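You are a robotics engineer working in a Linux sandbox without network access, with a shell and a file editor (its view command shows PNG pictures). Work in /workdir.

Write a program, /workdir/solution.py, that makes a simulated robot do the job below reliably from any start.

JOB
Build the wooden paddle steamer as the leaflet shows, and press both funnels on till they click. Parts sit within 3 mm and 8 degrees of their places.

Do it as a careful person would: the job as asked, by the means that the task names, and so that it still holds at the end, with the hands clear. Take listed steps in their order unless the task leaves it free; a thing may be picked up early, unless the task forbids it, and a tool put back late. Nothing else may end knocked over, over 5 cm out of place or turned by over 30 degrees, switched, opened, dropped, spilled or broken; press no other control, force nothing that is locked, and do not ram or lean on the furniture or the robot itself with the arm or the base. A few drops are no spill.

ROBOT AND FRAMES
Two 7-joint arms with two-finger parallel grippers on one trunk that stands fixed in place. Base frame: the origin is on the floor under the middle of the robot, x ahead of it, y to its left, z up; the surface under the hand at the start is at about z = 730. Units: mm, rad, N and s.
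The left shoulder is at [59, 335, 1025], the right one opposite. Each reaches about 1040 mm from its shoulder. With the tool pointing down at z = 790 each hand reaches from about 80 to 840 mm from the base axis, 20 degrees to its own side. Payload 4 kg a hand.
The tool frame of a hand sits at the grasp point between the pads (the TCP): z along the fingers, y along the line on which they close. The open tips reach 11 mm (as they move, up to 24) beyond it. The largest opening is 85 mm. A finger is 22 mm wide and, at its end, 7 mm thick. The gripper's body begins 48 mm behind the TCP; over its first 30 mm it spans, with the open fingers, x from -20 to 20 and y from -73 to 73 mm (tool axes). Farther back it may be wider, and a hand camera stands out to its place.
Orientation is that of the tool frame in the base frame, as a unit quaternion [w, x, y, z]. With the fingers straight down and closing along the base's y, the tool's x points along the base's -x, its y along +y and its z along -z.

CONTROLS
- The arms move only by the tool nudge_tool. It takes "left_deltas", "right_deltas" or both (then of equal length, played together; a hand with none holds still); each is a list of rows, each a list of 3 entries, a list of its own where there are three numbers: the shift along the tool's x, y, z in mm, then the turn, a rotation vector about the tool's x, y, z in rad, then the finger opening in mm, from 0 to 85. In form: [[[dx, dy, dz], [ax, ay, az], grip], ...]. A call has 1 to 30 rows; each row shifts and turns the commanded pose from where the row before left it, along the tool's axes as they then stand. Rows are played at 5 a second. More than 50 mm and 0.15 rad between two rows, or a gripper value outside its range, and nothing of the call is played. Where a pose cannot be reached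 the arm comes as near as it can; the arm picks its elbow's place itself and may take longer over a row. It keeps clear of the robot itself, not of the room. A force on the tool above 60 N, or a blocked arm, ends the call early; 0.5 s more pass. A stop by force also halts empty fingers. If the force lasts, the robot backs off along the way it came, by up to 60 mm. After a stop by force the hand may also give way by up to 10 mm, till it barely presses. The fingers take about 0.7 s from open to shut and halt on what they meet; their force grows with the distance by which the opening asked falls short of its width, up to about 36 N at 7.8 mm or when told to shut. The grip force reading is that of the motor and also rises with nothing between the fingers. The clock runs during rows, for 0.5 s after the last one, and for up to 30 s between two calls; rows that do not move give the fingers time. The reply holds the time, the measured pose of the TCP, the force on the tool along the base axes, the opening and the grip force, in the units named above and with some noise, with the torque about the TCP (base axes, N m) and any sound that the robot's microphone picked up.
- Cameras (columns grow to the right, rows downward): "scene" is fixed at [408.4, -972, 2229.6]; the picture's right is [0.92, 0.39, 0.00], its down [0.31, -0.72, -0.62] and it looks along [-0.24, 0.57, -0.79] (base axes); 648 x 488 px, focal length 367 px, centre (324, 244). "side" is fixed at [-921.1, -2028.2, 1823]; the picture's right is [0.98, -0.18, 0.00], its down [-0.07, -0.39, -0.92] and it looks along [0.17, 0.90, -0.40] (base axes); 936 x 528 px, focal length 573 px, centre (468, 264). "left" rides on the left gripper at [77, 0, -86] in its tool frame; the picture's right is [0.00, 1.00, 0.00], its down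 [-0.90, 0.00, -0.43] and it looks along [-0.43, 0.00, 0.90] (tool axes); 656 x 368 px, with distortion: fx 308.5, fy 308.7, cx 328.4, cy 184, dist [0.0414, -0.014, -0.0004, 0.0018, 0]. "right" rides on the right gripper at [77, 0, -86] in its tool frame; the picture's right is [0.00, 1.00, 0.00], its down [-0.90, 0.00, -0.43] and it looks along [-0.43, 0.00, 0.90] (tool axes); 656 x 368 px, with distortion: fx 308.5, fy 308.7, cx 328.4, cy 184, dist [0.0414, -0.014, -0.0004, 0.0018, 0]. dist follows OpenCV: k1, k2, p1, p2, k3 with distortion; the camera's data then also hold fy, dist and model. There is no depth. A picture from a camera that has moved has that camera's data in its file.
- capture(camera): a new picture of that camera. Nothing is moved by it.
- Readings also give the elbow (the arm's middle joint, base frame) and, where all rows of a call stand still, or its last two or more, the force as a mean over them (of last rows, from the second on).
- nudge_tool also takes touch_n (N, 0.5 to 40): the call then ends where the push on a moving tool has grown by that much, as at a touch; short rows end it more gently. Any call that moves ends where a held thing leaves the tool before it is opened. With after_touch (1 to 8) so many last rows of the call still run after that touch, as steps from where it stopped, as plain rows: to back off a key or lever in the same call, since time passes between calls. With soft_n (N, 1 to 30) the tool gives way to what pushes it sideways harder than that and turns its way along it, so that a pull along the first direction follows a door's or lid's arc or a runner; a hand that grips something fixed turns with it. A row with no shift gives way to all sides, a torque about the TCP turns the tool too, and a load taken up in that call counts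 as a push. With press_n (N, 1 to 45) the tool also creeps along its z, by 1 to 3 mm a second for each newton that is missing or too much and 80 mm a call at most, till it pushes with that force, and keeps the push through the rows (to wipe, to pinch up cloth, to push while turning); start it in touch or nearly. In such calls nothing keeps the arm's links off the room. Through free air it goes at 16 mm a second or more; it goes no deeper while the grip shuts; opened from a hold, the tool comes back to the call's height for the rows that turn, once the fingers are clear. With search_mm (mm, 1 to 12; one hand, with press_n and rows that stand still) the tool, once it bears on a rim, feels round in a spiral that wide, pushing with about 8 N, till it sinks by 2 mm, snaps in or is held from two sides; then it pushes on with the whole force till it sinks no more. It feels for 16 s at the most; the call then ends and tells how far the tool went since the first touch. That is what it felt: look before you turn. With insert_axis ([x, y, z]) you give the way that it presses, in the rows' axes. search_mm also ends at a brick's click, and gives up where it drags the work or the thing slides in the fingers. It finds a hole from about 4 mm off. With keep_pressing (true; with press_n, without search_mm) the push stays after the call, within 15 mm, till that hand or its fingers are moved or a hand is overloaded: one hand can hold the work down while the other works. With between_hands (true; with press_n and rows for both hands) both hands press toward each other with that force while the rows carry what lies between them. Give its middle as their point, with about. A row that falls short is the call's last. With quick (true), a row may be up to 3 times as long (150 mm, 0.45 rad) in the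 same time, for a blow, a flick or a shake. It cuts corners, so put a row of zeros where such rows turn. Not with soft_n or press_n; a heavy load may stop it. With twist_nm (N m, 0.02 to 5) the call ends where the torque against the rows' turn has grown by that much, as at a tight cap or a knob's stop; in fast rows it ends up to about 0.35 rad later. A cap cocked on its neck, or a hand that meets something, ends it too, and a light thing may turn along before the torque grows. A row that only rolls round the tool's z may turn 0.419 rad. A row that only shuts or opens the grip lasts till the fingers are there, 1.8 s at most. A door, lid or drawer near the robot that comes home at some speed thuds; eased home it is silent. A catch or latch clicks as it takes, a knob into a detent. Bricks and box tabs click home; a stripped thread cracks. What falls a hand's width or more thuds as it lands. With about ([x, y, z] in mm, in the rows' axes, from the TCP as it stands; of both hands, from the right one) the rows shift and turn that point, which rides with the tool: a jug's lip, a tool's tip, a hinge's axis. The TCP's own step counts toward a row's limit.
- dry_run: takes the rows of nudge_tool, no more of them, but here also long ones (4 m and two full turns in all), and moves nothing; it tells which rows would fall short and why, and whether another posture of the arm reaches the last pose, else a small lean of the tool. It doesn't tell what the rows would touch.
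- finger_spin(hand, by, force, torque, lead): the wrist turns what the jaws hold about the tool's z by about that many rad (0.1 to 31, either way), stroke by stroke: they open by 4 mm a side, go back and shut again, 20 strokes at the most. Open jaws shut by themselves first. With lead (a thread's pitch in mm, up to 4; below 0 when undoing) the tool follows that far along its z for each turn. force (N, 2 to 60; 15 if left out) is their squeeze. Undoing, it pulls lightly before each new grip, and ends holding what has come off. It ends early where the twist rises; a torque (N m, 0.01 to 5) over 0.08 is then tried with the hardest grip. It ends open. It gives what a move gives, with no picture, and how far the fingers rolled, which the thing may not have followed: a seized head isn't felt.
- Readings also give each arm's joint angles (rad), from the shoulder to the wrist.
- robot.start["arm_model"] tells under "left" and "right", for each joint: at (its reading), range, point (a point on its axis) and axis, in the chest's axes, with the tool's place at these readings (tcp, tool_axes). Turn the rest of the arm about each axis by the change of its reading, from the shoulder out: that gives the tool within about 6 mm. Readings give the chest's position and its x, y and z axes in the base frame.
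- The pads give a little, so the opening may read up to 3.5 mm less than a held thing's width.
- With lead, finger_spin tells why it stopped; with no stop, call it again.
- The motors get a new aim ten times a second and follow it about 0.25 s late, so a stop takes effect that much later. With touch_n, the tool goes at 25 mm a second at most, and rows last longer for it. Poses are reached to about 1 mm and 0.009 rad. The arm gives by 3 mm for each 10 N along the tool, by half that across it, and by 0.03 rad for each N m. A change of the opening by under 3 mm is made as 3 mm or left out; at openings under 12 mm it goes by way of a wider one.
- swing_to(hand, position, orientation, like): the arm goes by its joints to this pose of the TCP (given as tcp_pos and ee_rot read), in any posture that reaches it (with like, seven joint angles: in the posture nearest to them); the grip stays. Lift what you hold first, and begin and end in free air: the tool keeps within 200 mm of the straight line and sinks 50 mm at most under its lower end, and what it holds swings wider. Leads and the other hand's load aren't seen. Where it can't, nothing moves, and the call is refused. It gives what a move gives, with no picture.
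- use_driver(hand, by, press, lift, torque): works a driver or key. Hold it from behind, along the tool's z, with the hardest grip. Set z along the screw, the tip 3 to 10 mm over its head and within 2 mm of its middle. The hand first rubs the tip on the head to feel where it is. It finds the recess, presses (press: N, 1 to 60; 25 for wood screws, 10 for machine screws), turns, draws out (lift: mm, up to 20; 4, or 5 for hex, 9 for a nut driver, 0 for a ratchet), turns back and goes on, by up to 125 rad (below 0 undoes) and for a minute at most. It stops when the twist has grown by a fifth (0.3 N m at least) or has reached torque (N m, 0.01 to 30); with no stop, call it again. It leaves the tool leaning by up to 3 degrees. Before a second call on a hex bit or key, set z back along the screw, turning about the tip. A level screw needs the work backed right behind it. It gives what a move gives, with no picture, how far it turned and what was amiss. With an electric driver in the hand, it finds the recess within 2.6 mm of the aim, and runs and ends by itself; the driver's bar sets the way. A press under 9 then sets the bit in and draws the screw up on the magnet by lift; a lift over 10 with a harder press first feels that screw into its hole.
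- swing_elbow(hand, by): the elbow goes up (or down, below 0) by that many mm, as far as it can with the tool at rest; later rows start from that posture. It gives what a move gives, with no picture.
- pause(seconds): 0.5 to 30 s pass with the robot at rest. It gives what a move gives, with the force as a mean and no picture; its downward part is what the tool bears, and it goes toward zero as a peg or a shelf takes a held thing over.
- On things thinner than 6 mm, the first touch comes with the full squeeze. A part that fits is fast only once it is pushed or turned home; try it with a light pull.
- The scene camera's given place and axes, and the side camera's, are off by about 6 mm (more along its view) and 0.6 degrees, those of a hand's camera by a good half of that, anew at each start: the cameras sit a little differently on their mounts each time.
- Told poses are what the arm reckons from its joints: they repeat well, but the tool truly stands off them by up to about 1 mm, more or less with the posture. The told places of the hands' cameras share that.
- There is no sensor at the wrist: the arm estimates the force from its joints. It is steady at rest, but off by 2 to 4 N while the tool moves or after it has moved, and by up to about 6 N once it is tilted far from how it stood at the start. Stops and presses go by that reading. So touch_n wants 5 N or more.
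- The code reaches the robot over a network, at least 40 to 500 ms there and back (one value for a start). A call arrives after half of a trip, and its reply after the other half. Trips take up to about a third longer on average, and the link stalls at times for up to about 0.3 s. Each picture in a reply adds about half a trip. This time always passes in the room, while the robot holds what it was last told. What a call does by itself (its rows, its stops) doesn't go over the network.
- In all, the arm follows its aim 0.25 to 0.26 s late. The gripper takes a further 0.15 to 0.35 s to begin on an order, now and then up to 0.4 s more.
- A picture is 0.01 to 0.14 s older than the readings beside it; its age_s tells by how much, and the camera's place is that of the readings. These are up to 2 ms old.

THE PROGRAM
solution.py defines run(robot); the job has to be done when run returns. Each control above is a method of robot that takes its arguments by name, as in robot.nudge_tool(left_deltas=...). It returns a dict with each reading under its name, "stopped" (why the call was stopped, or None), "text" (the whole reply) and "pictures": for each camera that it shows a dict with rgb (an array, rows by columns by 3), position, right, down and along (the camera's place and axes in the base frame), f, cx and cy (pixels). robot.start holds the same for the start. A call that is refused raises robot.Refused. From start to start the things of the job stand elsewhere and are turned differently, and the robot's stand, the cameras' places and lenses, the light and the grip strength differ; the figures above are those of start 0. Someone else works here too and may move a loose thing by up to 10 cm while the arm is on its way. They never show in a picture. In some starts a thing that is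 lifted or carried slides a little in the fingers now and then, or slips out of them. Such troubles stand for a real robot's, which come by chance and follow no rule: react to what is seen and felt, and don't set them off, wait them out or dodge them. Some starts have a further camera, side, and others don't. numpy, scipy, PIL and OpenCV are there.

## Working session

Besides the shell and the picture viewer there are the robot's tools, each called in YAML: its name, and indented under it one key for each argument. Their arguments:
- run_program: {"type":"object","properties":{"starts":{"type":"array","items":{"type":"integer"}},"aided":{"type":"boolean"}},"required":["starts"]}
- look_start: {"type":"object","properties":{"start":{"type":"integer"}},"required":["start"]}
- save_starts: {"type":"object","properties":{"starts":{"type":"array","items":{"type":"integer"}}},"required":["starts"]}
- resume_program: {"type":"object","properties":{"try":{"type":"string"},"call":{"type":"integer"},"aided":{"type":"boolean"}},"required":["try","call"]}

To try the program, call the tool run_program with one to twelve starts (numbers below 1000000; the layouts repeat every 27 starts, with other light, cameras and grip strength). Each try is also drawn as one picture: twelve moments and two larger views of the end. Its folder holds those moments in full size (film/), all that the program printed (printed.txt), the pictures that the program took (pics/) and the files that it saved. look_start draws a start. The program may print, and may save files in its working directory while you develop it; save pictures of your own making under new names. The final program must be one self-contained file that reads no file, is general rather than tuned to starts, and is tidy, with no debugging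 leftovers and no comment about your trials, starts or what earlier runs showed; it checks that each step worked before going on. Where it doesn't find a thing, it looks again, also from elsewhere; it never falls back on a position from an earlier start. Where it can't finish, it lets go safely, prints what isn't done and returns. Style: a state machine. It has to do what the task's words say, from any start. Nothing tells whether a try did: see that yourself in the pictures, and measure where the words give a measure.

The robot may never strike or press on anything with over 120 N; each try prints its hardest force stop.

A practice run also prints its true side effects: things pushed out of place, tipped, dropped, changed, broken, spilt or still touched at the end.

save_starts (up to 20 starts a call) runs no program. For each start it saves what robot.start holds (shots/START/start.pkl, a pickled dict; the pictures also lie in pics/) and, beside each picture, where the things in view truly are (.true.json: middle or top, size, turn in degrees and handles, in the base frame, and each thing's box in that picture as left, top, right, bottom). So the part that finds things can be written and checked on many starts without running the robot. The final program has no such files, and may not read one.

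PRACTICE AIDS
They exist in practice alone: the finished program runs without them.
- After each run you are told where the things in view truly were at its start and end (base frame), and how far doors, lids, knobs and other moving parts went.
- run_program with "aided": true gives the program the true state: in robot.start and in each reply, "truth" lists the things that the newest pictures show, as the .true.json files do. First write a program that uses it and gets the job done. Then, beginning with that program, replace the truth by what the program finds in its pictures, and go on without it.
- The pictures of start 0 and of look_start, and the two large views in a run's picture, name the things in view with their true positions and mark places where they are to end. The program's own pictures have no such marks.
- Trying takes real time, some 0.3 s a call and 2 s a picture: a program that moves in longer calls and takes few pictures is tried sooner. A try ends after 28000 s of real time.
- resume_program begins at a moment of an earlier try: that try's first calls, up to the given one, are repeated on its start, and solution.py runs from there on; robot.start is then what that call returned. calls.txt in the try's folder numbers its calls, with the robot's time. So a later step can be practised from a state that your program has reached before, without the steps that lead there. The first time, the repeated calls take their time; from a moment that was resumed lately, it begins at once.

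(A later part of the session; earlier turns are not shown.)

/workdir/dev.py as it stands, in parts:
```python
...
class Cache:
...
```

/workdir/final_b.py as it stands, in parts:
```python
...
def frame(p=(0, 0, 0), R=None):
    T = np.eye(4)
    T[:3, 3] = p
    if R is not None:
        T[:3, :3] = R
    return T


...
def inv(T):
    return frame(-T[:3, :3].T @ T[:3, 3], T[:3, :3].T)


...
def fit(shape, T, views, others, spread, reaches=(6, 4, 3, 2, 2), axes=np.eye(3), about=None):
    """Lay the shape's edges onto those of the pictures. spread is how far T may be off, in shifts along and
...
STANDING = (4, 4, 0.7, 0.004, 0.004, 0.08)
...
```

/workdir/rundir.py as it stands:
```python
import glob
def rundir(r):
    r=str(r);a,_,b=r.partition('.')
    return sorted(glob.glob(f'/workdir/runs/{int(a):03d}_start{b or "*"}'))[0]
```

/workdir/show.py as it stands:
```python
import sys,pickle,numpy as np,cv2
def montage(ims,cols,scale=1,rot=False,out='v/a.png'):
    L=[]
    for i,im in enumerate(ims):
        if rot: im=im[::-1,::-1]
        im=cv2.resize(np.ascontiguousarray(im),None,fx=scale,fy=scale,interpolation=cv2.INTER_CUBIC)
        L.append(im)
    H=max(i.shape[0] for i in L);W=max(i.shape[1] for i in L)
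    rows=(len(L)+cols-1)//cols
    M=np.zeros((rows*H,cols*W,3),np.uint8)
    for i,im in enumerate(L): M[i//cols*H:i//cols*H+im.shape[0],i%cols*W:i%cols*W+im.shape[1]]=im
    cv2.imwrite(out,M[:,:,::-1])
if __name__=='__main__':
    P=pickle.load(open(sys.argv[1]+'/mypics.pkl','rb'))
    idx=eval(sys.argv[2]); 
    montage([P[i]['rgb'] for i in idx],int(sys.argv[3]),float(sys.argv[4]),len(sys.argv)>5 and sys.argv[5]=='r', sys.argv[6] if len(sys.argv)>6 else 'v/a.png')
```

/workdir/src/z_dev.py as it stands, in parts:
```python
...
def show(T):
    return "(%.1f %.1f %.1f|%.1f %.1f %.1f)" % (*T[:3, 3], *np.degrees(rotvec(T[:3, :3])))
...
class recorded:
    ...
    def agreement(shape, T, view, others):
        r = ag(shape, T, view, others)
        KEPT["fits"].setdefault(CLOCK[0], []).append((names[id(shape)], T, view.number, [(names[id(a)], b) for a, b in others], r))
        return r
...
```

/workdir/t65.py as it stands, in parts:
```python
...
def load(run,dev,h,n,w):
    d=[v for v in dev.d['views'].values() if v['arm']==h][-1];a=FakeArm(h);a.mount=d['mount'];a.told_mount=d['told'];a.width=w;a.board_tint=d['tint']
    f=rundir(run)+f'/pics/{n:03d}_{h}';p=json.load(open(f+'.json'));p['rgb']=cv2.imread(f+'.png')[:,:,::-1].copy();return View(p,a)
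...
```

```bash
cd /workdir && cat src/c_view.py; cat dev.py tr.py pv.py; ls; ls tries* runs* 2>/dev/null | tail -40
```

```text
# ---------------------------------------------------------------- pictures

# Each paint against the board's blue: log(red/green) and log(blue/green), their spreads, and the range of log brightness.
COLOURS = {
    "blue": ((0.0, 0.0), (0.07, 0.06), (-0.7, 0.4)),
    "white": ((0.3, -0.36), (0.085, 0.07), (0.2, 1.7)),
    "black": ((0.27, -0.24), (0.08, 0.07), (-2.2, -0.1)),
    "deck": ((0.52, -0.75), (0.1, 0.1), (0.1, 1.1)),
    "brown": ((0.56, -0.45), (0.09, 0.08), (-1.2, 0.0)),
    "wood": ((0.77, -1.0), (0.1, 0.14), (-1.0, 0.8)),
    "teak": ((0.82, -0.92), (0.11, 0.11), (-0.3, 0.8)),
    "yellow": ((0.71, -1.33), (0.12, 0.17), (-0.7, 0.7)),
    "red": ((1.5, -0.5), (0.3, 0.2), (-1.5, 0.0)),
    "green": ((-0.29, -0.63), (0.15, 0.12), (-1.2, 0.7)),
    "orange": ((1.17, -1.09), (0.17, 0.12), (-0.6, 0.8)),
}
USUAL_BOARD_TINT = np.array([-0.22, 0.25, 2.15])
HUES, HUE_SPREADS, SHADES = (np.array(column, np.float32) for column in zip(*COLOURS.values()))


def tints_of(rgb):
    """Hue and brightness with the camera's tone curve undone, so that shade leaves the hue alone."""
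    rgb = np.clip(rgb, 0, 255)
    logs = np.log(rgb + 12) - 0.5 * np.log(285 - rgb)
    return np.dstack([logs[..., 0] - logs[..., 1], logs[..., 2] - logs[..., 1], logs.mean(2)])


def camera_frame(picture):
    axes = np.array([picture["right"], picture["down"], picture["along"]]).T
    return frame(picture["position"], Rotation.from_matrix(axes).as_matrix())


class View:
    """One picture of a hand camera, freed of distortion, with the pose of the hand that took it."""

    def __init__(self, picture, arm):
        self.arm, self.hand = arm, hand_shape(min(round(arm.width), FULL_OPENING))
        self.tool = camera_frame(picture) @ inv(arm.told_mount)
        self.focal = np.array([picture["f"], picture.get("fy", picture["f"])], float)
        self.centre = np.array([picture["cx"], picture["cy"]], float)
        raw = np.asarray(picture["rgb"], np.float32)
        self.size = raw.shape[1::-1]
        lens = np.array([[self.focal[0], 0, self.centre[0]], [0, self.focal[1], self.centre[1]], [0, 0, 1]])
        u, v = cv2.initUndistortRectifyMap(lens, np.array(picture.get("dist", np.zeros(5)), float), None, lens,
                                           self.size, cv2.CV_32FC1)
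        self.rgb = cv2.GaussianBlur(cv2.remap(raw, u, v, cv2.INTER_CUBIC, borderMode=cv2.BORDER_REPLICATE), (0, 0), 0.6)
        self.valid = (u > 3) & (v > 3) & (u < self.size[0] - 4) & (v < self.size[1] - 4)
        self.valid[[0, -1]] = self.valid[:, [0, -1]] = False
        tints = tints_of(self.rgb)
        board = (tints[..., 1] - tints[..., 0] > 0.21) & (tints[..., 1] > 0.08) & (tints[..., 2] > 1.2)
        if board.mean() > 0.02:
            arm.board_tint = np.median(tints[board], axis=0)
        self.tints = (tints - arm.board_tint).astype(np.float32)
        self.slack = 1 + abs(float(arm.board_tint[2] - USUAL_BOARD_TINT[2]))
        self.novelty = np.ones(self.valid.shape, np.float32)

    @property
    def camera(self):
        return self.tool @ self.arm.mount

    def pixels(self, C):
        """Pixels of points in the camera's frame."""
        return C[..., :2] / np.maximum(C[..., 2:], 1e-3) * self.focal + self.centre

    def project(self, P):
        return self.pixels(apply(inv(self.camera), P))

    def cells(self, uv):
        """Rows and columns of pixels; what lies outside the picture goes to its border, which is not valid."""
        return tuple((np.clip(uv[..., i], 0, self.size[i] - 1) + 0.5).astype(int) for i in (1, 0))

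    def likeness(self, colour, cells=...):
        """From 0 to 1, how well pixels fit the paints with these numbers; an unusual exposure is given more slack."""
        hue, shade = self.tints[cells][..., :2], self.tints[cells][..., 2]
        excess = shade - np.clip(shade, SHADES[colour][..., 0], SHADES[colour][..., 1])
        misfit = (((hue - HUES[colour]) / HUE_SPREADS[colour]) ** 2).sum(-1) + (excess / 0.2) ** 2
        return 1 / (1 + (misfit / (6 * self.slack ** 2)) ** 3)

    def in_sight(self, P, others):
        """Which points are in the picture and hidden neither by the hand nor by the others."""
        seen = self.valid[self.cells(self.project(P))]
        eye = self.camera[:3, 3]
        for shape, pose in [(self.hand, self.tool)] + list(others):
            k = np.flatnonzero(seen)
            into = inv(pose)
            seen[k] = ~shape.hides(apply(into, eye), apply(into, P[k]))
        return seen

    def edges(self, shape, T, others=()):
        """Numbers of the shape's edge points that are in plain sight."""
        sight = unit(apply(inv(T), self.camera[:3, 3]) - shape.points)
        a, b = (sight * shape.n1).sum(1), (sight * shape.n2).sum(1)
        k = np.flatnonzero((a * b < 0) | (shape.sharp & (a > 0.12) & (b > 0.12)))
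        if shape is self.hand:
            return k
        return k[self.in_sight(apply(T, shape.points[k]), [(shape, T)] + list(others))]

    def measure(self, shape, T, k, reach):
        """For edge points: their places, the pixels they move across their edge for 1 mm along each base
        axis, how many pixels off the picture's nearest edge lies, and how much that edge counts."""
        camera = self.camera
        P = apply(T, shape.points[k])
        C = apply(inv(camera), P)
        uv = self.pixels(C)
        along = unit(self.project(P + 0.1 * shape.tangents[k] @ T[:3, :3].T) - uv)
        normal = along[:, ::-1] * (1, -1)
        g = normal * self.focal / C[:, 2:]
        pull = np.c_[g, -(g * C[:, :2]).sum(1) / C[:, 2]] @ camera[:3, :3].T

        steps = np.arange(-reach - 1.5, reach + 1.6, 0.5)
        line = uv[:, None] + normal[:, None] * steps[:, None]
        profile = 0
        for side in (-1, 0, 1):
            q = (line + side * along[:, None]).astype(np.float32)
            profile = profile + cv2.remap(self.rgb, q[..., 0], q[..., 1], cv2.INTER_CUBIC,
                                          borderMode=cv2.BORDER_REPLICATE) / 3
        level = profile[:, 2:].mean(2) + profile[:, :-2].mean(2)
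        slope = np.linalg.norm(profile[:, 2:] - profile[:, :-2], axis=2) * np.sqrt(200 / (abs(level) + 50))
        before, middle, after = slope[:, :-2], slope[:, 1:-1], slope[:, 2:]
        merit = ((middle >= before) & (middle > after)) * np.minimum(middle, 50)
        best = (merit * np.exp(-0.5 * (steps[2:-2] / (0.7 * reach)) ** 2)).argmax(1)
        pick = np.arange(len(k)), best
        bend = np.minimum(before[pick] - 2 * middle[pick] + after[pick], -1e-6)
        offset = steps[2:-2][best] + np.clip(0.25 * (before[pick] - after[pick]) / bend, -0.5, 0.5)
        return P, pull, offset, np.clip((merit[pick] - 6) / 20, 0, 1)

    def outline(self, C):
        return cv2.convexHull(np.clip(self.pixels(C), -5000, 5000).round().astype(np.int32))

    def cover(self, things):
        """The pixels that these shapes cover, at their poses."""
        mask = np.zeros(self.valid.shape, np.uint8)
        for shape, pose in things:
            into = inv(self.camera) @ pose
            for corners, *_ in shape.solids:
                C = apply(into, corners)
                if C[:, 2].min() > 5:
                    cv2.fillConvexPoly(mask, self.outline(C), 1)
        return cv2.dilate(mask, np.ones((5, 5), np.uint8)) > 0

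    def discount(self, things):
        """Let the pixels count less that show just what these shapes would show there."""
        paints = np.full(self.valid.shape, -1, np.int16)
        for shape, pose in sorted(things, key=lambda thing: thing[1][2, 3]):
            into = inv(self.camera) @ pose
            for corners, normal, colour in shape.faces:
                C = apply(into, corners)
                if C[:, 2].min() > 5 and C[0] @ into[:3, :3] @ normal < 0:
                    cv2.fillConvexPoly(paints, self.outline(C), list(COLOURS).index(colour))
        self.novelty = (1 - 0.5 * (paints >= 0) * self.likeness(paints)).astype(np.float32)

    @cached_property
    def grain(self):
        """The direction of the edges, as doubled angles, with a length of up to 1."""
        gx, gy = (cv2.Sobel(self.rgb, -1, *order, scale=0.125) for order in ((1, 0), (0, 1)))
        field = np.dstack([(gy * gy - gx * gx).sum(2), -2 * (gx * gy).sum(2)])
        field *= 100 / (abs(self.rgb.mean(2, keepdims=True)) + 25)
        length = np.linalg.norm(field, axis=2, keepdims=True) + 1e-3
        return field / length * np.clip((np.sqrt(length) - 6) / 14, 0, 1)


def edge_weights(shape, k, offset, strength, reach):
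    return shape.weights[k] * strength / (1 + (offset / (0.25 * reach)) ** 2) / 1.5


def fit(shape, T, views, others, spread, reaches=(6, 4, 3, 2, 2), axes=np.eye(3), about=None):
    """Lay the shape's edges onto those of the pictures. spread is how far T may be off, in shifts along and
    turns about the given axes. Returns the pose and the covariance of its shift and turn in the base frame."""
    about = apply(T, shape.middle) if about is None else about
    both = np.kron(np.eye(2), axes)
    prior = both @ np.diag(np.asarray(spread, float) ** -2) @ both.T
    change, pose = np.zeros(6), T
    for i, reach in enumerate(reaches):
        if i % 2 == 0:
            seen = [view.edges(shape, pose, others) for view in views]
        A, b = prior.copy(), -prior @ change
        for view, k in zip(views, seen):
            if len(k):
                P, pull, offset, strength = view.measure(shape, pose, k, reach)
                J = np.c_[pull, np.cross(P - about - change[:3], pull)]
                weight = edge_weights(shape, k, offset, strength, reach)
                A, b = A + J.T @ (J * weight[:, None]), b + J.T @ (weight * offset)
        change = change + np.linalg.solve(A, b)
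        pose = twisted(T, change, about)
    return pose, np.linalg.inv(A)


def outlined(shape, T, view, others):
    """For the edge points in sight: how well the picture shows an edge there, and how much each counts."""
    k = view.edges(shape, T, others)
    if not len(k):
        return np.zeros((2, 0))
    _, _, offset, strength = view.measure(shape, T, k, 2)
    sight = apply(inv(T), view.camera[:3, 3]) - shape.points[k]
    plain = ((sight * shape.n1[k]).sum(1) * (sight * shape.n2[k]).sum(1) < 0) | shape.painted[k]
    return (abs(offset) < 1.0) * strength, shape.weights[k] * (0.2 + plain)


def agreement(shape, T, view, others):
    """How well the picture bears a pose out, from 0 to 1, and the share of the shape that it shows."""
    P, normals, colours = shape.paint
    sight = unit(apply(inv(T), view.camera[:3, 3]) - P)
    weight = np.maximum((sight * normals).sum(1), 0)
    facing = np.flatnonzero((weight > 0.1) & ~shape.hides(apply(inv(T), view.camera[:3, 3]), P))
    seen = facing[view.in_sight(apply(T, P[facing]), others)]
    edged, counts = outlined(shape, T, view, others)
    if len(seen) < 5 or len(edged) < 5:
        return 0.0, 0.0
    cells = view.cells(view.project(apply(T, P[seen])))
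    painted = np.average(view.likeness(colours[seen], cells) * view.novelty[cells], weights=weight[seen])
    return painted * np.average(edged, weights=counts), weight[seen].sum() / weight[facing].sum()


def shifts_in_picture(view, step, count):
    """A square grid of shifts across the camera's line of sight."""
    grid = step * np.arange(-count, count + 1)
    return [view.camera[:3, :2] @ shift for shift in product(grid, grid)]


def resting(shape, R, x, y, floor):
    """The pose in which the shape, turned by R, has its middle over (x, y) and rests at this height."""
    middle = R @ shape.middle
    return frame((x - middle[0], y - middle[1], floor - (shape.corners @ R[2]).min()), R)


def rough_scores(view, shape, attitudes, spots, step, taken):
    """How well each of these attitudes on each of these spots fits the picture's colours and edges."""
    into, scores = inv(view.camera), np.zeros((len(attitudes), len(spots)), np.float32)
    C = apply(into, spots + EZ * min(shape.radius, 25) / 2)
    free = (view.valid & ~view.cover([(view.hand, view.tool)] + taken)).astype(np.float32)
    inside = np.flatnonzero((C[:, 2] > 40) & (abs(view.pixels(C) - view.centre) < np.array(view.size) / 2 + 30).all(1))
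    if not len(inside):
        return scores
    C = C[inside]
    blur = max(1.0, 0.45 * step * view.focal[0] / np.median(C[:, 2]))
    P, normals, colours = (a[:90] for a in shape.paint)
    used, colours = np.unique(colours, return_inverse=True)
    painted = np.stack([cv2.GaussianBlur(view.likeness(c) * view.novelty * free, (0, 0), blur) for c in used], -1)
    grain = cv2.GaussianBlur(view.grain * free[..., None], (0, 0), blur) * (0.6 + 0.7 * blur)
    reach = int(0.3 * min(shape.radius, 60) * view.focal[0] / np.median(C[:, 2])) * 2 + 1
    inside = inside[cv2.dilate(painted.max(2), np.ones((reach, reach)))[view.cells(view.pixels(C))] > 0.4]
    k = np.random.default_rng(0).permutation(np.flatnonzero(~shape.buried))
    k = np.r_[k[shape.sharp[k]][:110], k[~shape.sharp[k]][:110]]
    share = np.where(shape.sharp[k], shape.weights[shape.sharp].sum() / max(shape.sharp[k].sum(), 1),
                     shape.weights[~shape.sharp].sum() / max((~shape.sharp[k]).sum(), 1)).astype(np.float32)
    origins = apply(into, spots[inside]).astype(np.float32)
    for i, R in enumerate(attitudes):
        pose = frame(R=into[:3, :3]) @ resting(shape, R, 0, 0, 0)

        def turned(vectors):
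            return (vectors @ pose[:3, :3].T).astype(np.float32)

        def facing(points, directions):
            return -(origins @ turned(directions).T + (points * turned(directions)).sum(1))

        def mean(values, weights, cells):
            seen = free[cells] * weights
            return (values * seen).sum(1) / (0.7 * seen.sum(1) + 0.3 * weights.sum(1) + 1e-6)

        points = apply(pose, P).astype(np.float32)
        cells = view.cells(view.pixels(origins[:, None] + points))
        colour = mean(painted[cells + (colours,)], np.maximum(facing(points, normals), 0), cells)
        points, tangents = apply(pose, shape.points[k]).astype(np.float32), turned(shape.tangents[k])
        a, b = facing(points, shape.n1[k]), facing(points, shape.n2[k])
        C = origins[:, None] + points
        cells = view.cells(view.pixels(C))
        dx, dy = (tangents[:, j] - C[..., j] / C[..., 2] * tangents[:, 2] for j in (0, 1))
        field = grain[cells]
        along = (field[..., 0] * (dx * dx - dy * dy) + field[..., 1] * 2 * dx * dy) / (dx * dx + dy * dy + 1e-6)
        outline = mean(np.minimum(along, 0.8), share * ((a * b < 0) + 0.5 * (shape.sharp[k] & (a > 0) & (b > 0))), cells)
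        scores[i, inside] = colour * (outline + 0.05)
    return scores


def guesses(views, shape, attitudes, spots, step, taken, count):
    """The poses, out of these attitudes on these spots, that best fit the pictures."""
    scores, found = sum(rough_scores(view, shape, attitudes, spots, step, taken) for view in views), []
    while len(found) < count and scores.max() > 0.03:
        i, j = np.unravel_index(scores.argmax(), scores.shape)
        found.append(resting(shape, attitudes[i], *spots[j]))
        alike = np.array([np.trace(R.T @ attitudes[i]) > 2.8 for R in attitudes])
        distance = np.linalg.norm(spots - spots[j], axis=1)
        scores[np.ix_(alike, distance < 3 * step)] = 0
        scores[:, distance < shape.radius / 2] *= 0.8
    return found


def aim_flag(pose, views, others):
    """An upright flagstaff's pose, turned about its pole to where the pictures show its flag."""
    P, normals, colours = FLAG.paint

    def redness(turn):
        T, total = pose @ yawed(turn), 0
        for view, seen in zip(views, [view.in_sight(apply(T, P[:150]), others) for view in views]):
            sight = apply(inv(T), view.camera[:3, 3]) - P[:150]
            area = np.maximum((sight * normals[:150]).sum(1), 0) / np.linalg.norm(sight, axis=1) ** 3
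            total += (area * seen) @ (view.likeness(colours[0], view.cells(view.project(apply(T, P[:150])))) - 0.15)
        return total

    def whole(turn):
        return sum(agreement(FLAGSTAFF.shape, pose @ yawed(turn), view, others)[0] for view in views)

    turn = max(np.radians(np.arange(-180, 180, 6)), key=redness)
    if redness(turn) > 1.3 * max(redness(0), 0) and whole(turn) > 0.8 * whole(0):
        pose = pose @ yawed(turn)
    flag = fit(FLAG, pose, views, others, (0.5, 0.5, 1, 0.002, 0.002, 0.15), (4, 3, 2, 2), about=apply(pose, FLAG.middle * EZ))[0]
    return pose @ yawed(yaw_of(inv(pose) @ flag))


def find_foot(pose, views, others):
    """A capstan's pose, turned end over end if need be: its ends differ only by the dark hole in its foot."""
    height, evidence = CAPSTAN.shape.corners[:, 2].max(), 0
    for view, end in product(views, (-1, 1)):
        P = apply(pose, at(np.vstack([circle(1.5, n=8), circle(6.2, n=16)]), height * (end > 0)))
        sight = view.camera[:3, 3] - P[0]
        facing = unit(sight) @ pose[:3, 2]
        if end * facing > 0.15 and view.in_sight(P, others).all():
            shade = view.tints[view.cells(view.project(P))][:, 2]
            evidence += (np.median(shade[:8]) - np.median(shade[8:]) + 0.35) * facing / (sight @ sight)
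    return pose if evidence >= 0 else pose @ frame(height * EZ, rot(np.pi * EX))


def find_pads(arm, views):
    """Shift the camera on the hand to where its pictures show the finger pads."""
    view, spread = views[-1], (2, 2, 2, 0.001, 0.001, 0.001)

    def tried(shift):
        pose = fit(view.hand, shifted(view.tool, shift), [view], [], spread, (5, 4, 3, 2))[0]
        held = inv(view.tool) @ pose
        return sum(np.dot(*outlined(v.hand, v.tool @ held, v, [])) for v in views), held

    shifts = [shift + depth * view.camera[:3, 2] for shift in shifts_in_picture(view, 2.7, 3) for depth in range(-15, 16, 5)]
    held = max(map(tried, shifts), key=rating)[1]
    arm.mount = inv(held) @ arm.mount


def calibrate(arm, views, shape, T):
    """Find how the camera truly sits on the hand, from pictures of one thing and of the finger pads.
    Returns the thing's pose."""
    loose = np.array([8, 8, 8, 0.04, 0.04, 0.04])
    wobble = np.diag([0.4, 0.4, 0.4, 0.001, 0.001, 0.001]) ** 2
    pad_error = np.diag([0.5, 0.2, 0.5, 0.01, 0.02, 0.01]) ** 2
    find_pads(arm, views)
    for count in (1, 1, 0):
        A = np.diag(1 / np.r_[20, 20, 5, 0.003, 0.003, 0.1, 5, 5, 5, 0.02, 0.02, 0.02] ** 2)
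        b = np.zeros(12)
        b[3:5] = -A[3, 3] * rotvec(T[:3, :3] @ rot(-EZ * yaw_of(T)))[:2]
        for view in views:
            R, middle = view.tool[:3, :3], apply(T, shape.middle)
            both = np.kron(np.eye(2), R)
            fits = [fit(shape, shifted(T, shift), [view], [], loose, (7, 5, 3, 2) if count else (2, 2))
                    for shift in shifts_in_picture(view, 5, count)]
            thing = max(fits, key=lambda entry: agreement(shape, entry[0], view, [])[0])
            pads = fit(view.hand, view.tool, [view], [], loose, (3, 2, 2), about=view.tool[:3, 3])
            for (seen, spread), pose, about, own, error in (
                    (thing, T, middle, 1, wobble),
                    (pads, view.tool, view.tool[:3, 3], 0, len(views) * both @ pad_error @ both.T)):
                change = np.r_[apply(seen @ inv(pose), about) - about, rotvec(seen[:3, :3] @ pose[:3, :3].T)]
                lever = np.cross(R.T, about - view.tool[:3, 3]).T
                J = np.c_[own * np.eye(6), -np.block([[R, lever], [0 * R, R]])]
                weight = np.linalg.inv(spread + error)
                A, b = A + J.T @ weight @ J, b + J.T @ weight @ change
        step = np.linalg.solve(A, b)
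        T = twisted(T, step[:6], apply(T, shape.middle))
        arm.mount = twisted(arm.mount, step[6:], np.zeros(3))
    return T
import glob,pickle,json,sys,time
for _f in sorted(glob.glob('/workdir/src/[a-z]_*.py')): exec(compile(open(_f).read(),_f,'exec'))
from show import montage
from rundir import rundir
VERBOSE.append(1)
np.set_printoptions(suppress=True,linewidth=170,precision=2)
MOUNT = frame((77, 0, -86), rot(-EY * 0.445) @ np.array([[0, -1, 0], [1, 0, 0], [0, 0, 1.0]]))
class FakeArm:
    def __init__(s,name): s.name=name;s.width=85;s.told_mount=MOUNT.copy();s.mount=MOUNT.copy();s.board_tint=np.array([-.22,.25,2.1])
KINDS={'steamer hull':HULL,'saloon block':SALOON,'sun deck':SUN_DECK,'wheelhouse':WHEELHOUSE,'paddle box':PADDLE_BOX,'lifeboat':LIFEBOAT,'capstan':CAPSTAN,'mast':MAST,'flagstaff':FLAGSTAFF,'steamer funnel':FUNNEL,'mast holder':HOLDER,'steamer project board':BOARD}
def truth(n):
    out=[]
    for cam in('scene','side','left','right'):
        try: L=json.load(open(f'/workdir/shots/{n}/pics/000_{cam}.true.json'))['things']
        except FileNotFoundError: continue
        for t in L:
            if t['name'] not in KINDS: continue
            k=KINDS[t['name']];c=np.array(t['centre']);a=np.radians(t['yaw'])
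            T=planar(c[0],c[1],761 if k in(MAST,FLAGSTAFF) else 739,a)
            if k is FLAGSTAFF: T=T@frame((8.4,0,0))
            if not any(k is k2 and apart(T,T2)[0]<3 for k2,T2 in out): out.append((k,T))
    return out
def overlay(v,items,sc=2,others=None):
    im=cv2.resize(np.clip(v.rgb,0,255).astype(np.uint8),None,fx=sc,fy=sc,interpolation=cv2.INTER_CUBIC)
    for sh,T in items:
        k=v.edges(sh,T,[o for o in (items if others is None else others) if o[1] is not T])
        for q in v.project(apply(T,sh.points[k])): cv2.circle(im,tuple(np.round(((q+.5)*sc-.5)*8).astype(int)),7,(255,0,255),-1,cv2.LINE_AA,3)
    return im
def run_views(run):
    arms={h:FakeArm(h) for h in('left','right')};V=[]
    for p in pickle.load(open(f'/workdir/runs/{run}/mypics.pkl','rb')):
        a=arms[p['cam']];a.width=p.get('w',85);V.append(View(p,a))
    return V,arms
def shot_views(n):
    s=pickle.load(open(f'/workdir/shots/{n}/start.pkl','rb'))
    return [View(s['pictures'][h],FakeArm(h)) for h in('left','right')],s
def fake_arms():
    A=[FakeArm('left'),FakeArm('right')]
    for a,g in zip(A,(1,-1)): a.shoulder=np.array([60,330*g,1025.])
    return A
def layout(n):
    H=[T for k,T in truth(n) if k is HULL][0];H0=[T for k,T in truth(0) if k is HULL][0]
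    return [(k,H@inv(H0)@T) for k,T in truth(0)]+[(LEAFLET_STAND,H@frame((0,231.7,-9)))],H
ALL={k.name:k for k in list(KIT)+[HULL,BOARD,LEAFLET_STAND]}
class Cache:
    def __init__(s,run):
        s.v={}
        if run==12: s.d=pickle.load(open(f'/workdir/cache{run}.pkl','rb'));return
        d=rundir(run);s.d=pickle.load(open(d+'/kept.pkl','rb'));s.log=pickle.load(open(d+'/rec.pkl','rb'))
        F=[f for f in sorted(glob.glob(d+'/pics/*.png'),key=lambda f:int(f.split('/')[-1].split('_')[0])) if '/000' not in f]
        for i,(n,a,r) in enumerate(s.log):
            for c,p in r['pictures'].items():
                if i:
                    f=F.pop(0)
                    if i in s.d['views']: s.d['views'][i].update(p=p,file=f)
        first=min([c for c in s.d['fits'] if any(f[0]=='saloon block' for f in s.d['fits'][c])]+[10**6])
        for c,v in s.d['views'].items():
            later=[w for e,w in s.d['views'].items() if e>first and w['arm']==v['arm']]
            if later: v['mount']=later[0]['mount']
    def view(s,c):
        if c not in s.v:
            d=s.d['views'][c];a=FakeArm(d['arm']);a.mount=d['mount'];a.told_mount=d['told'];a.width=d['width'];a.board_tint=d["tint"] if d["tint"][2]<3.5 else a.board_tint
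            s.v[c]=View(dict(d['p'],rgb=cv2.imread(d['file'])[:,:,::-1].copy()),a)
        return s.v[c]
    def get(s,c,name):
        n,T,vc,o,r=[f for f in s.d['fits'][c] if f[0]==name][-1]
        return s.view(vc),T,[(ALL[a].shape,b) for a,b in o]
def zoom(v,sh,T,o=(),sc=3,pad=12,label='',dots=True):
    uv=v.project(apply(T,sh.corners));a=np.clip(uv.min(0)-pad,0,v.size).astype(int)*sc;b=np.clip(uv.max(0)+pad,0,v.size).astype(int)*sc
    keep=v.rgb;v.rgb=255*(np.clip(v.rgb,0,255)/255)**.7
    im=overlay(v,[(sh,T)] if dots else [],sc,o)[a[1]:b[1],a[0]:b[0]].copy();v.rgb=keep
    if im.size==0: im=np.zeros((30,30,3),np.uint8)
    cv2.putText(im,label,(3,16),0,.55,(255,255,0),2);return im
def identify(build,par,free,obs,reaches=(6,5,4,3,3,2,2,2)):
    """obs: list of [view,T,others,spread(6),axes]"""
    par=dict(par);par0=dict(par);ch=[np.zeros(6) for o in obs]
    for reach in reaches:
        sh=build(par);a,b=(np.array([l[i] for l in sh.lines]) for i in(0,1))
        cnt=np.maximum(1,np.round(np.linalg.norm(b-a,axis=1)/sh.spacing)).astype(int);kk=np.repeat(np.arange(len(a)),cnt);t=np.concatenate([(np.arange(c)+.5)/c for c in cnt])[:,None]
        dP=[]
        for n in free:
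            s2=build({**par,n:par[n]+1e-3});a2,b2=(np.array([l[i] for l in s2.lines]) for i in(0,1));dP.append((a2[kk]*(1-t)+b2[kk]*t-sh.points)/1e-3)
        dP=np.array(dP);N=len(free)+6*len(obs);A=np.zeros((N,N));B=np.zeros(N);res=[]
        A[range(len(free)),range(len(free))]=1/9;B[:len(free)]=[(par0[n]-par[n])/9 for n in free]
        for i,(v,T,o,sp,ax) in enumerate(obs):
            k=v.edges(sh,T,o);P,pull,off,st=v.measure(sh,T,k,reach);J=np.zeros((len(k),N));q=slice(len(free)+6*i,len(free)+6*i+6)
            J[:,:len(free)]=np.einsum('pkj,kj->kp',dP[:,k],pull@T[:3,:3]);J[:,q]=np.c_[pull,np.cross(P-apply(T,sh.middle),pull)]
            w=edge_weights(sh,k,off,st,reach);A+=J.T@(J*w[:,None]);B+=J.T@(w*off);res.append(np.sqrt((w*off**2).sum()/w.sum()))
            both=np.kron(np.eye(2),ax);pr=both@np.diag(np.array(sp,float)**-2)@both.T;A[q,q]+=pr;B[q]-=pr@ch[i]
        d=np.linalg.solve(A,B);sd=np.sqrt(np.diag(np.linalg.inv(A)))
        for j,n in enumerate(free): par[n]+=d[j]
        for i,o in enumerate(obs):
            e=d[len(free)+6*i:][:6];ch[i]+=e;o[1]=twisted(o[1],e,apply(o[1],sh.middle))
    print('res',np.array(res));print(', '.join(f'{n}={par[n]:.3f}({sd[j]:.2f})' for j,n in enumerate(free)));print(np.array(ch)*[1,1,1,57,57,57])
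    return par
from dev import *
import re
TN={'steamer funnel':'funnel','steamer hull':'hull','steamer project board':'board'}
def truths(C,c,name):
    t=C.log[c][2].get('truth') or []
    if isinstance(t,dict): t=t.get('things',[])
    return [x for x in t if TN.get(x['name'],x['name'])==name]
def held_events(run):
    C=Cache(run);L=open(rundir(run)+'/log.txt').read().splitlines();out=[]
    for l in L:
        c=int(l[1:].split()[0])
        if ' == ' in l and '== push' not in l: name=re.search(r'== (.*) (left|right)',l)[1]
        if '] width' in l: ref=c+1
        if '] held ' in l and c in C.d['fits']: out.append((name,ref,c,l))
    return C,out
def in_tool(C,c,name):
    v=C.d['views'][c];T=truths(C,c,name)
    if not T: return None
    t=min(T,key=lambda t:np.linalg.norm(t['centre']-v['pose'][:3,3]))
    return apply(inv(v['pose']),t['centre']),t['tilt'],t['yaw']
if __name__=='__main__':
  for run in sys.argv[1:]:
    C,E=held_events(run)
    for name,ref,c,l in E:
        a,b=in_tool(C,ref,name),in_tool(C,c,name)
        if a is None or b is None: print(run,c,name,'no truth');continue
        m=re.search(r'held (\S+) (\(.*?\)) (\S+) (\(.*?\))',l);d=b[0]-a[0]
        if np.linalg.norm(d)>1.8 or float(m[3])>1.12*float(m[1]) or b[1]>1: print(run,c,name,'true',d.round(1),'tilt',b[1],'|',m[1],m[3],m[4])
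import sys,glob,cv2,numpy as np
from show import montage
from rundir import rundir
F=sorted(glob.glob(rundir(sys.argv[1])+'/pics/*.png'));ims=[]
for f in eval('F'+sys.argv[2]) if ':' in sys.argv[2] else [f for f in F if int(f.split('/')[-1][:3]) in eval(sys.argv[2])]:
    im=(255*(cv2.imread(f)[...,::-1]/255)**.8).astype('u1').copy();cv2.putText(im,f.split('/')[-1][:5],(3,28),0,1,(255,255,0),2);ims.append(im)
montage(ims,int(sys.argv[3]),float(sys.argv[4]))
build.py
cache.py
cache12.pkl
cal5.pkl
cal5b.pkl
calls.py
colA.pkl
colB.pkl
colC.pkl
dev.py
e1.py
e10.py
e2.py
e3.py
e4.py
e5.py
e6.py
e7.py
e8.py
e9.py
ed.py
ex1.py
ex2.py
ex3.py
ex4.py
fin.py
fin2.py
final_a.py
final_b.py
hack.py
id1.py
id2.py
id3.py
id4.py
id5.py
id6.py
id7.py
id8.py
ident.py
lay.py
lg.py
lib0.py
marg.py
meas.py
o1.txt
o2.py
o2.txt
o3.py
o4.py
o5.py
old_geom.py
old_view.py
paints.pkl
pic.py
pics
pv.py
rep.py
rundir.py
runs
sA.pkl
sB.pkl
sC.pkl
scenes17.pkl
shots
show.py
solution.py
src
src_v1
src_v2
src_v3
src_v4
src_v5
src_v6
start0
sub.py
t1.py
t10.py
t11.py
t12.py
t13.py
t14.py
t15.py
t16.py
t17.py
t18.py
t19.py
t2.py
t20.py
t21.py
t22.py
t23.py
t24.py
t25.py
t26.py
t27.py
t28.py
t29.py
t3.py
t30.py
t31.py
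t32.py
t33.py
t34.py
t35.py
t36.py
t37.py
t38.py
t39.py
t4.py
t40.py
t41.py
t42.py
t43.py
t44.py
t45.py
t46.py
t47.py
t48.py
t49.py
t5.py
t50.py
t51.py
t52.py
t53.py
t54.py
t55.py
t56.py
t57.py
t58.py
t59.py
t6.py
t60.py
t61.py
t62.py
t63.py
t64.py
t65.py
t66.py
t7.py
t8.py
t9.py
tints.pkl
tools.py
tr.py
v
vw.py
034_start44
034_start45
034_start46
034_start47
035_start49
035_start50
035_start51
035_start52
035_start53
035_start54
035_start55
035_start56
035_start57
035_start58
035_start59
035_start61
036_start50
036_start56
037_start14
037_start20
037_start26
037_start3
038_start10
038_start17
038_start22
038_start5
039_start60
039_start62
039_start63
039_start64
039_start65
039_start66
039_start67
039_start68
039_start69
039_start70
039_start71
039_start72
040_start62
040_start64
```

```bash
cd /workdir && ls runs/039_start62/pics | grep png | tr '\n' ' '; echo; cat runs/039_start62/printed.txt; ls runs/039_start64/pics | grep png | tr '\n' ' '; cat runs/039_start64/printed.txt; python pv.py 39.62 '[49,53,57,62,64,66]' 3 0.9; grep -n "def saloon" -A40 src/b_models.py | head -90
```

```text
000_left.png 000_right.png 000_scene.png 000_side.png 009_right.png 013_right.png 017_right.png 021_right.png 027_left.png 031_left.png 035_left.png 039_left.png 049_right.png 053_right.png 057_right.png 062_right.png 064_right.png 066_right.png 068_right.png 077_right.png 080_right.png 082_right.png 089_right.png 091_right.png 094_right.png 100_right.png 102_right.png 104_right.png 111_right.png 114_right.png 124_right.png 127_right.png 131_right.png 137_right.png 140_right.png 145_right.png 147_right.png 150_right.png 155_right.png 162_left.png 166_left.png 170_left.png 172_left.png 175_left.png 180_left.png 185_left.png 188_left.png 193_left.png 195_left.png 201_left.png 209_right.png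 212_right.png 216_right.png 218_right.png 223_right.png 227_right.png 231_right.png 242_right.png 245_right.png 249_right.png 251_right.png 254_right.png 258_right.png 264_right.png 267_right.png 271_right.png 273_right.png 276_right.png 281_right.png 285_right.png 288_right.png 292_right.png 294_right.png 297_right.png 302_right.png 307_right.png 310_right.png 314_right.png 316_right.png 319_right.png 324_right.png 331_left.png 334_left.png 339_left.png 341_left.png 345_left.png 349_left.png 354_left.png 357_left.png 361_left.png 363_left.png 367_left.png 371_left.png 376_left.png 379_left.png 383_left.png 385_left.png 389_left.png 393_left.png 397_left.png 400_left.png 403_left.png 
back_off: the saloon block does not go onto its pins
The steamer is built.
000_left.png 000_right.png 000_scene.png 000_side.png 012_right.png 016_right.png 019_right.png 023_right.png 029_left.png 033_left.png 036_left.png 040_left.png 046_left.png 050_left.png 055_left.png 057_left.png 061_left.png 065_left.png 071_left.png 075_left.png 079_left.png 082_left.png 088_left.png 090_left.png 092_left.png 099_left.png 101_left.png 103_left.png 110_left.png 112_left.png 114_left.png 116_left.png 123_left.png 126_left.png 136_left.png 139_left.png 143_left.png 149_left.png 152_left.png 156_left.png 158_left.png 162_left.png 166_left.png 171_left.png 175_left.png 179_left.png 181_left.png 189_left.png 196_right.png 199_right.png 204_right.png 206_right.png 208_right.png 212_right.png 216_right.png 223_left.png 236_right.png 239_right.png 243_right.png 245_right.png 248_right.png 253_right.png 260_left.png 264_left.png 268_left.png 270_left.png 272_left.png 279_left.png 283_left.png 287_left.png 290_left.png 294_left.png 296_left.png 300_left.png 304_left.png 311_right.png 314_right.png 318_right.png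 321_right.png 324_right.png 328_right.png 335_left.png 338_left.png 344_left.png 346_left.png 349_left.png 353_left.png 358_left.png 361_left.png 365_left.png 368_left.png 371_left.png 375_left.png 380_left.png 383_left.png 387_left.png 389_left.png 393_left.png 397_left.png 401_left.png 404_left.png 407_left.png back_off: the sun deck does not go onto its pins
The steamer is built.
93:def saloon_shape():
94-    shape = plank_shape(85.2, 25.2, 30, "white")
95-    for i, side in product(range(9), (-1, 1)):
96-        window = oblong(-75.2, -66.7, 12.9, 22.4) + (15.48 * i, 0)
97-        shape.mark(np.insert(window, 1, 25.2 * side, axis=1), side * EY, "black")
98-    return shape.done()
99-
100-
101-def funnel_shape():
102-    shape = Shape(2.0).turned([(13, z) for z in (0, 44, 50, 61.9)], ["yellow", "red", "black"], n=32)
103-    return shape.mark(at(circle(4.2, n=12), 0), -EZ, "black").done()
104-
105-
106-def wheelhouse_shape():
107-    shape = Shape(2.0).prism(square(18.1), 0, 28.3, "white").prism(square(20), 28.3, 31.6, "green")
108-    for quarter, i in product(range(4), (-1, 0, 1)):
109-        R = rot(EZ * quarter * np.pi / 2)
110-        window = oblong(-3.1, 3.1, 13.2, 21.6) + (11.05 * i, 0)
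111-        shape.mark(np.insert(window, 0, 18.1, axis=1) @ R.T, R @ EX, "black")
112-    return shape.mark(at(square(4.2), 0), -EZ, "black").done()
113-
114-
115-def paddle_box_shape():
116-    arc = np.linspace(0, np.pi, 13)
117-    arch = np.vstack([(37.8, 0), np.c_[37.8 * np.cos(arc), 5.9 + 32.1 * np.sin(arc)], (-37.8, 0)])
118-    shape = Shape(2.0).loft([np.insert(arch, 1, y, axis=1) for y in (-10.9, 10.9)], "black")
119-    for side in (-1, 1):
120-        ray = np.insert(oblong(-1.2, 1.2, 9.45, 29.4), 1, 11.35 * side, axis=1)
121-        for turn in np.arange(-4, 5) * np.pi / 10:
122-            shape.mark(ray @ rot(EY * turn).T * (1, 1, 0.91) + 5.45 * EZ, side * EY, "white")
123-        sun = np.maximum(circle(6.5, 0, 6.25, 14), (-7, 2))
124-        shape.mark(np.insert(sun, 1, 11.45 * side, axis=1), side * EY, "yellow")
125-    return shape.done()
126-
127-
128-def lifeboat_shape():
129-    half = [(0, 11.85), (9.3, 11.1), (17.1, 9.25), (23.3, 6.85), (27.9, 4.2), (30.8, 0.3)]
130-    outline = mirrored([(-x, y) for x, y in half[:0:-1]] + half)
131-    shape = Shape(2.0).loft([at(outline * 0.952, 0), at(outline, 18)], "orange")
132-    for x in (-11.05, 11.05):
133-        shape.mark(at(oblong(x - 1.33, x + 1.33, -10.7, 10.7), 18.65), EZ, "white")
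```

View /workdir/v/a.png

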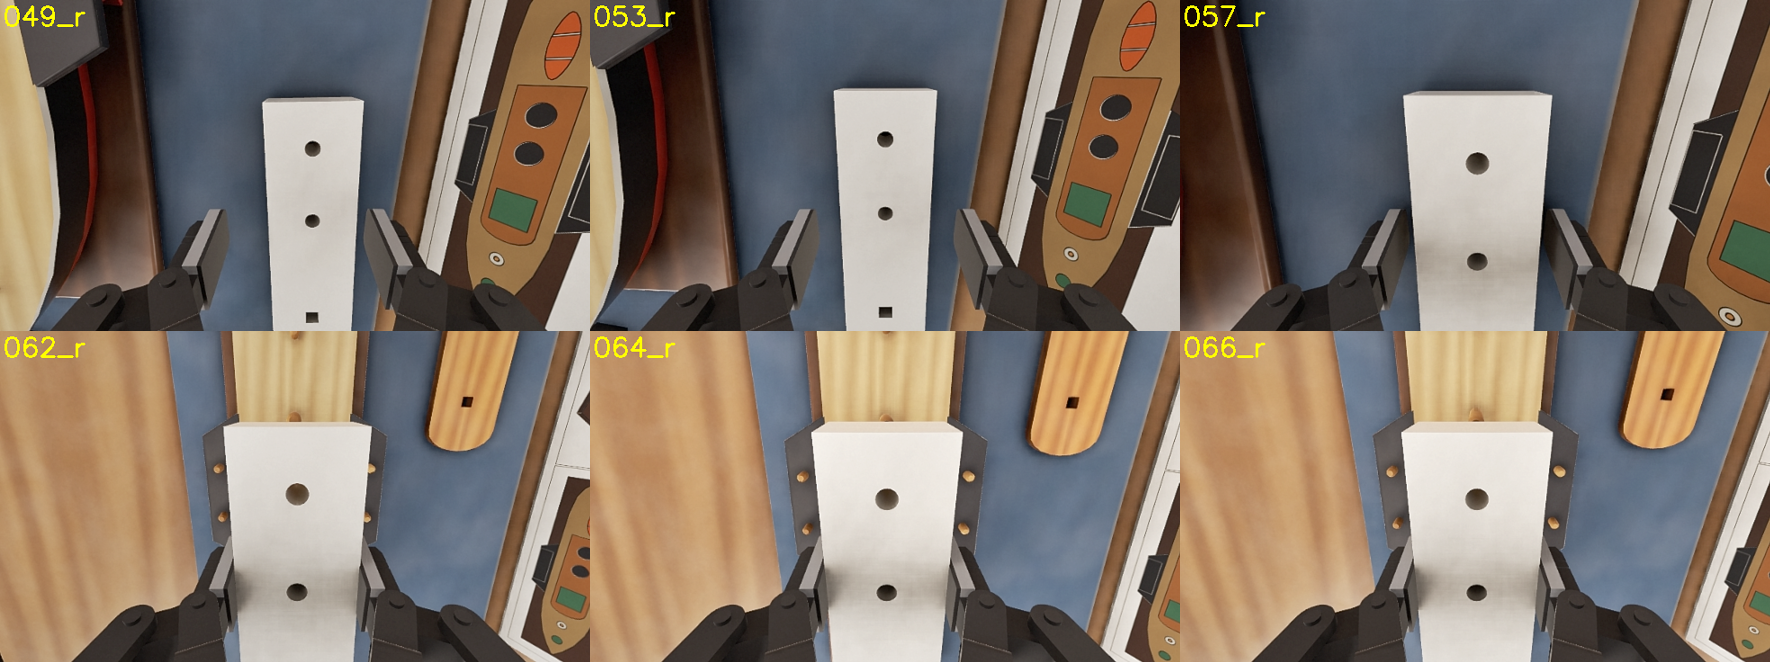

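```bash
cd /workdir && cat > t67.py <<'E'
from t65 import *
for run,devrun,name,pics in (('39.62','40.62','saloon block',[('right',9,85),('right',13,85),('right',17,85),('left',27,85),('left',35,85),('left',39,85),('right',49,66),('right',53,66),('right',57,66)]),
                             ('39.64','40.64','sun deck',[('right',12,85),('left',29,85),('left',33,85),('left',40,85),('left',65,66),('left',71,72),('left',75,72)])):
    dev=Cache(devrun);shape=ALL[name].shape
    T0=max([f for c in dev.d['fits'] if c<35 for f in dev.d['fits'][c] if f[0]==name],key=lambda f:f[4][0]*min(f[4][1],.7))[1]
    print(name,show(T0))
    for h,n,w in pics:
        v=load(run,dev,h,n,w)
        R=[]
        for a,b in product(range(-60,61,4),range(-24,25,8)):
            T=fit(shape,T0@frame((a,b,0)),[v],[],STANDING)[0];s=agreement(shape,T,v,[]);R.append((s[0]*min(1,s[1]/.3),s,T))
        _,s,T=max(R,key=rating)
        T1=fit(shape,T0,[v],[],STANDING)[0]
        print(n,h,'best',np.array(s),show(inv(T0)@T),' from old pose',np.array(agreement(shape,T1,v,[])),show(inv(T0)@T1),'tool in T0',show(inv(T0)@v.tool)[:20])
E
python t67.py; python pv.py 39.64 '[65,71,75,79,82,88]' 3 0.9
```

```text
saloon block (743.1 -152.6 737.4|0.2 -0.1 -88.6)
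9 right best [0.91 1.  ] (-0.0 0.5 0.1|0.0 -0.0 -0.0)  from old pose [0.91 1.  ] (0.0 0.5 0.1|0.0 -0.0 -0.0) tool in T0 (-137.6 -163.0 362.5
13 right best [0.94 1.  ] (-0.3 0.4 -0.2|-0.0 -0.1 0.0)  from old pose [0.94 1.  ] (-0.3 0.4 -0.2|-0.0 -0.1 0.0) tool in T0 (130.7 -155.2 226.3|
17 right best [0.95 1.  ] (0.3 -0.2 -0.1|-0.1 -0.1 0.0)  from old pose [0.94 1.  ] (0.3 -0.2 -0.1|-0.1 -0.1 0.0) tool in T0 (-136.1 -169.0 170.6
27 left best [0.85 1.  ] (0.7 0.7 0.4|0.0 -0.1 -0.3)  from old pose [0.85 1.  ] (0.8 0.7 0.4|0.0 -0.1 -0.3) tool in T0 (-176.0 -159.7 356.2
35 left best [0.92 0.99] (1.7 0.3 0.3|-0.0 -0.1 -0.1)  from old pose [0.92 0.99] (1.7 0.3 0.3|-0.0 -0.1 -0.1) tool in T0 (-132.8 -168.3 174.2
39 left best [0.89 0.14] (1.0 0.3 -0.0|-0.0 -0.0 0.1)  from old pose [0.88 0.14] (1.0 0.3 -0.0|-0.0 -0.0 0.1) tool in T0 (-121.7 -169.2 173.9
49 right best [0.98 0.87] (29.4 9.7 -0.2|0.0 -0.0 0.8)  from old pose [0.01 1.  ] (-0.5 0.1 -0.1|0.0 0.0 -0.1) tool in T0 (3.1 0.3 69.0|-0.0 -
53 right best [0.99 0.88] (29.6 9.5 -0.2|-0.0 -0.0 0.8)  from old pose [0.01 1.  ] (0.7 -1.6 0.0|0.0 -0.0 -1.4) tool in T0 (8.6 9.7 67.9|1.2 -1
57 right best [0.99 0.7 ] (29.6 9.8 -0.4|-0.0 0.0 0.8)  from old pose [0.01 0.81] (0.2 0.0 0.0|-0.0 0.0 0.0) tool in T0 (8.7 9.3 25.3|1.2 -1
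sun deck (750.7 222.5 736.9|-0.0 -0.0 -82.8)
12 right best [0.28 1.  ] (1.5 1.7 0.5|0.1 0.1 -0.1)  from old pose [0.27 1.  ] (1.4 2.5 0.3|0.1 0.1 0.1) tool in T0 (218.2 -203.9 355.5|
29 left best [0.74 1.  ] (-0.4 -0.1 -0.2|0.0 -0.0 -0.1)  from old pose [0.74 1.  ] (-0.2 -0.2 -0.1|0.0 -0.0 -0.1) tool in T0 (180.2 -197.7 359.0|
33 left best [0.68 1.  ] (0.9 -0.3 -0.5|-0.0 0.0 -0.0)  from old pose [0.68 1.  ] (0.9 -0.3 -0.5|-0.0 0.0 -0.0) tool in T0 (-133.4 -143.4 220.4
40 left best [0.85 1.  ] (-0.6 0.0 -0.5|-0.1 0.1 -0.1)  from old pose [0.85 1.  ] (-0.6 0.0 -0.5|-0.1 0.1 -0.1) tool in T0 (129.2 -169.1 174.6|
65 left best [0.95 0.15] (1.1 0.3 -0.0|-0.0 0.0 -0.6)  from old pose [0.95 0.15] (1.1 0.3 -0.0|-0.0 0.0 -0.6) tool in T0 (105.2 -146.7 138.3|
71 left best [0.92 0.98] (1.1 -0.3 0.2|-0.0 0.1 0.1)  from old pose [0.92 0.98] (1.2 -0.3 0.2|-0.0 0.1 0.1) tool in T0 (1.1 0.2 65.9|179.8 
75 left best [0.56 0.64] (60.6 -5.6 -0.1|-0.1 0.0 1.5)  from old pose [0.01 0.83] (-0.1 0.0 -0.1|-0.0 0.0 -0.4) tool in T0 (1.8 -1.0 20.0|179.7
```

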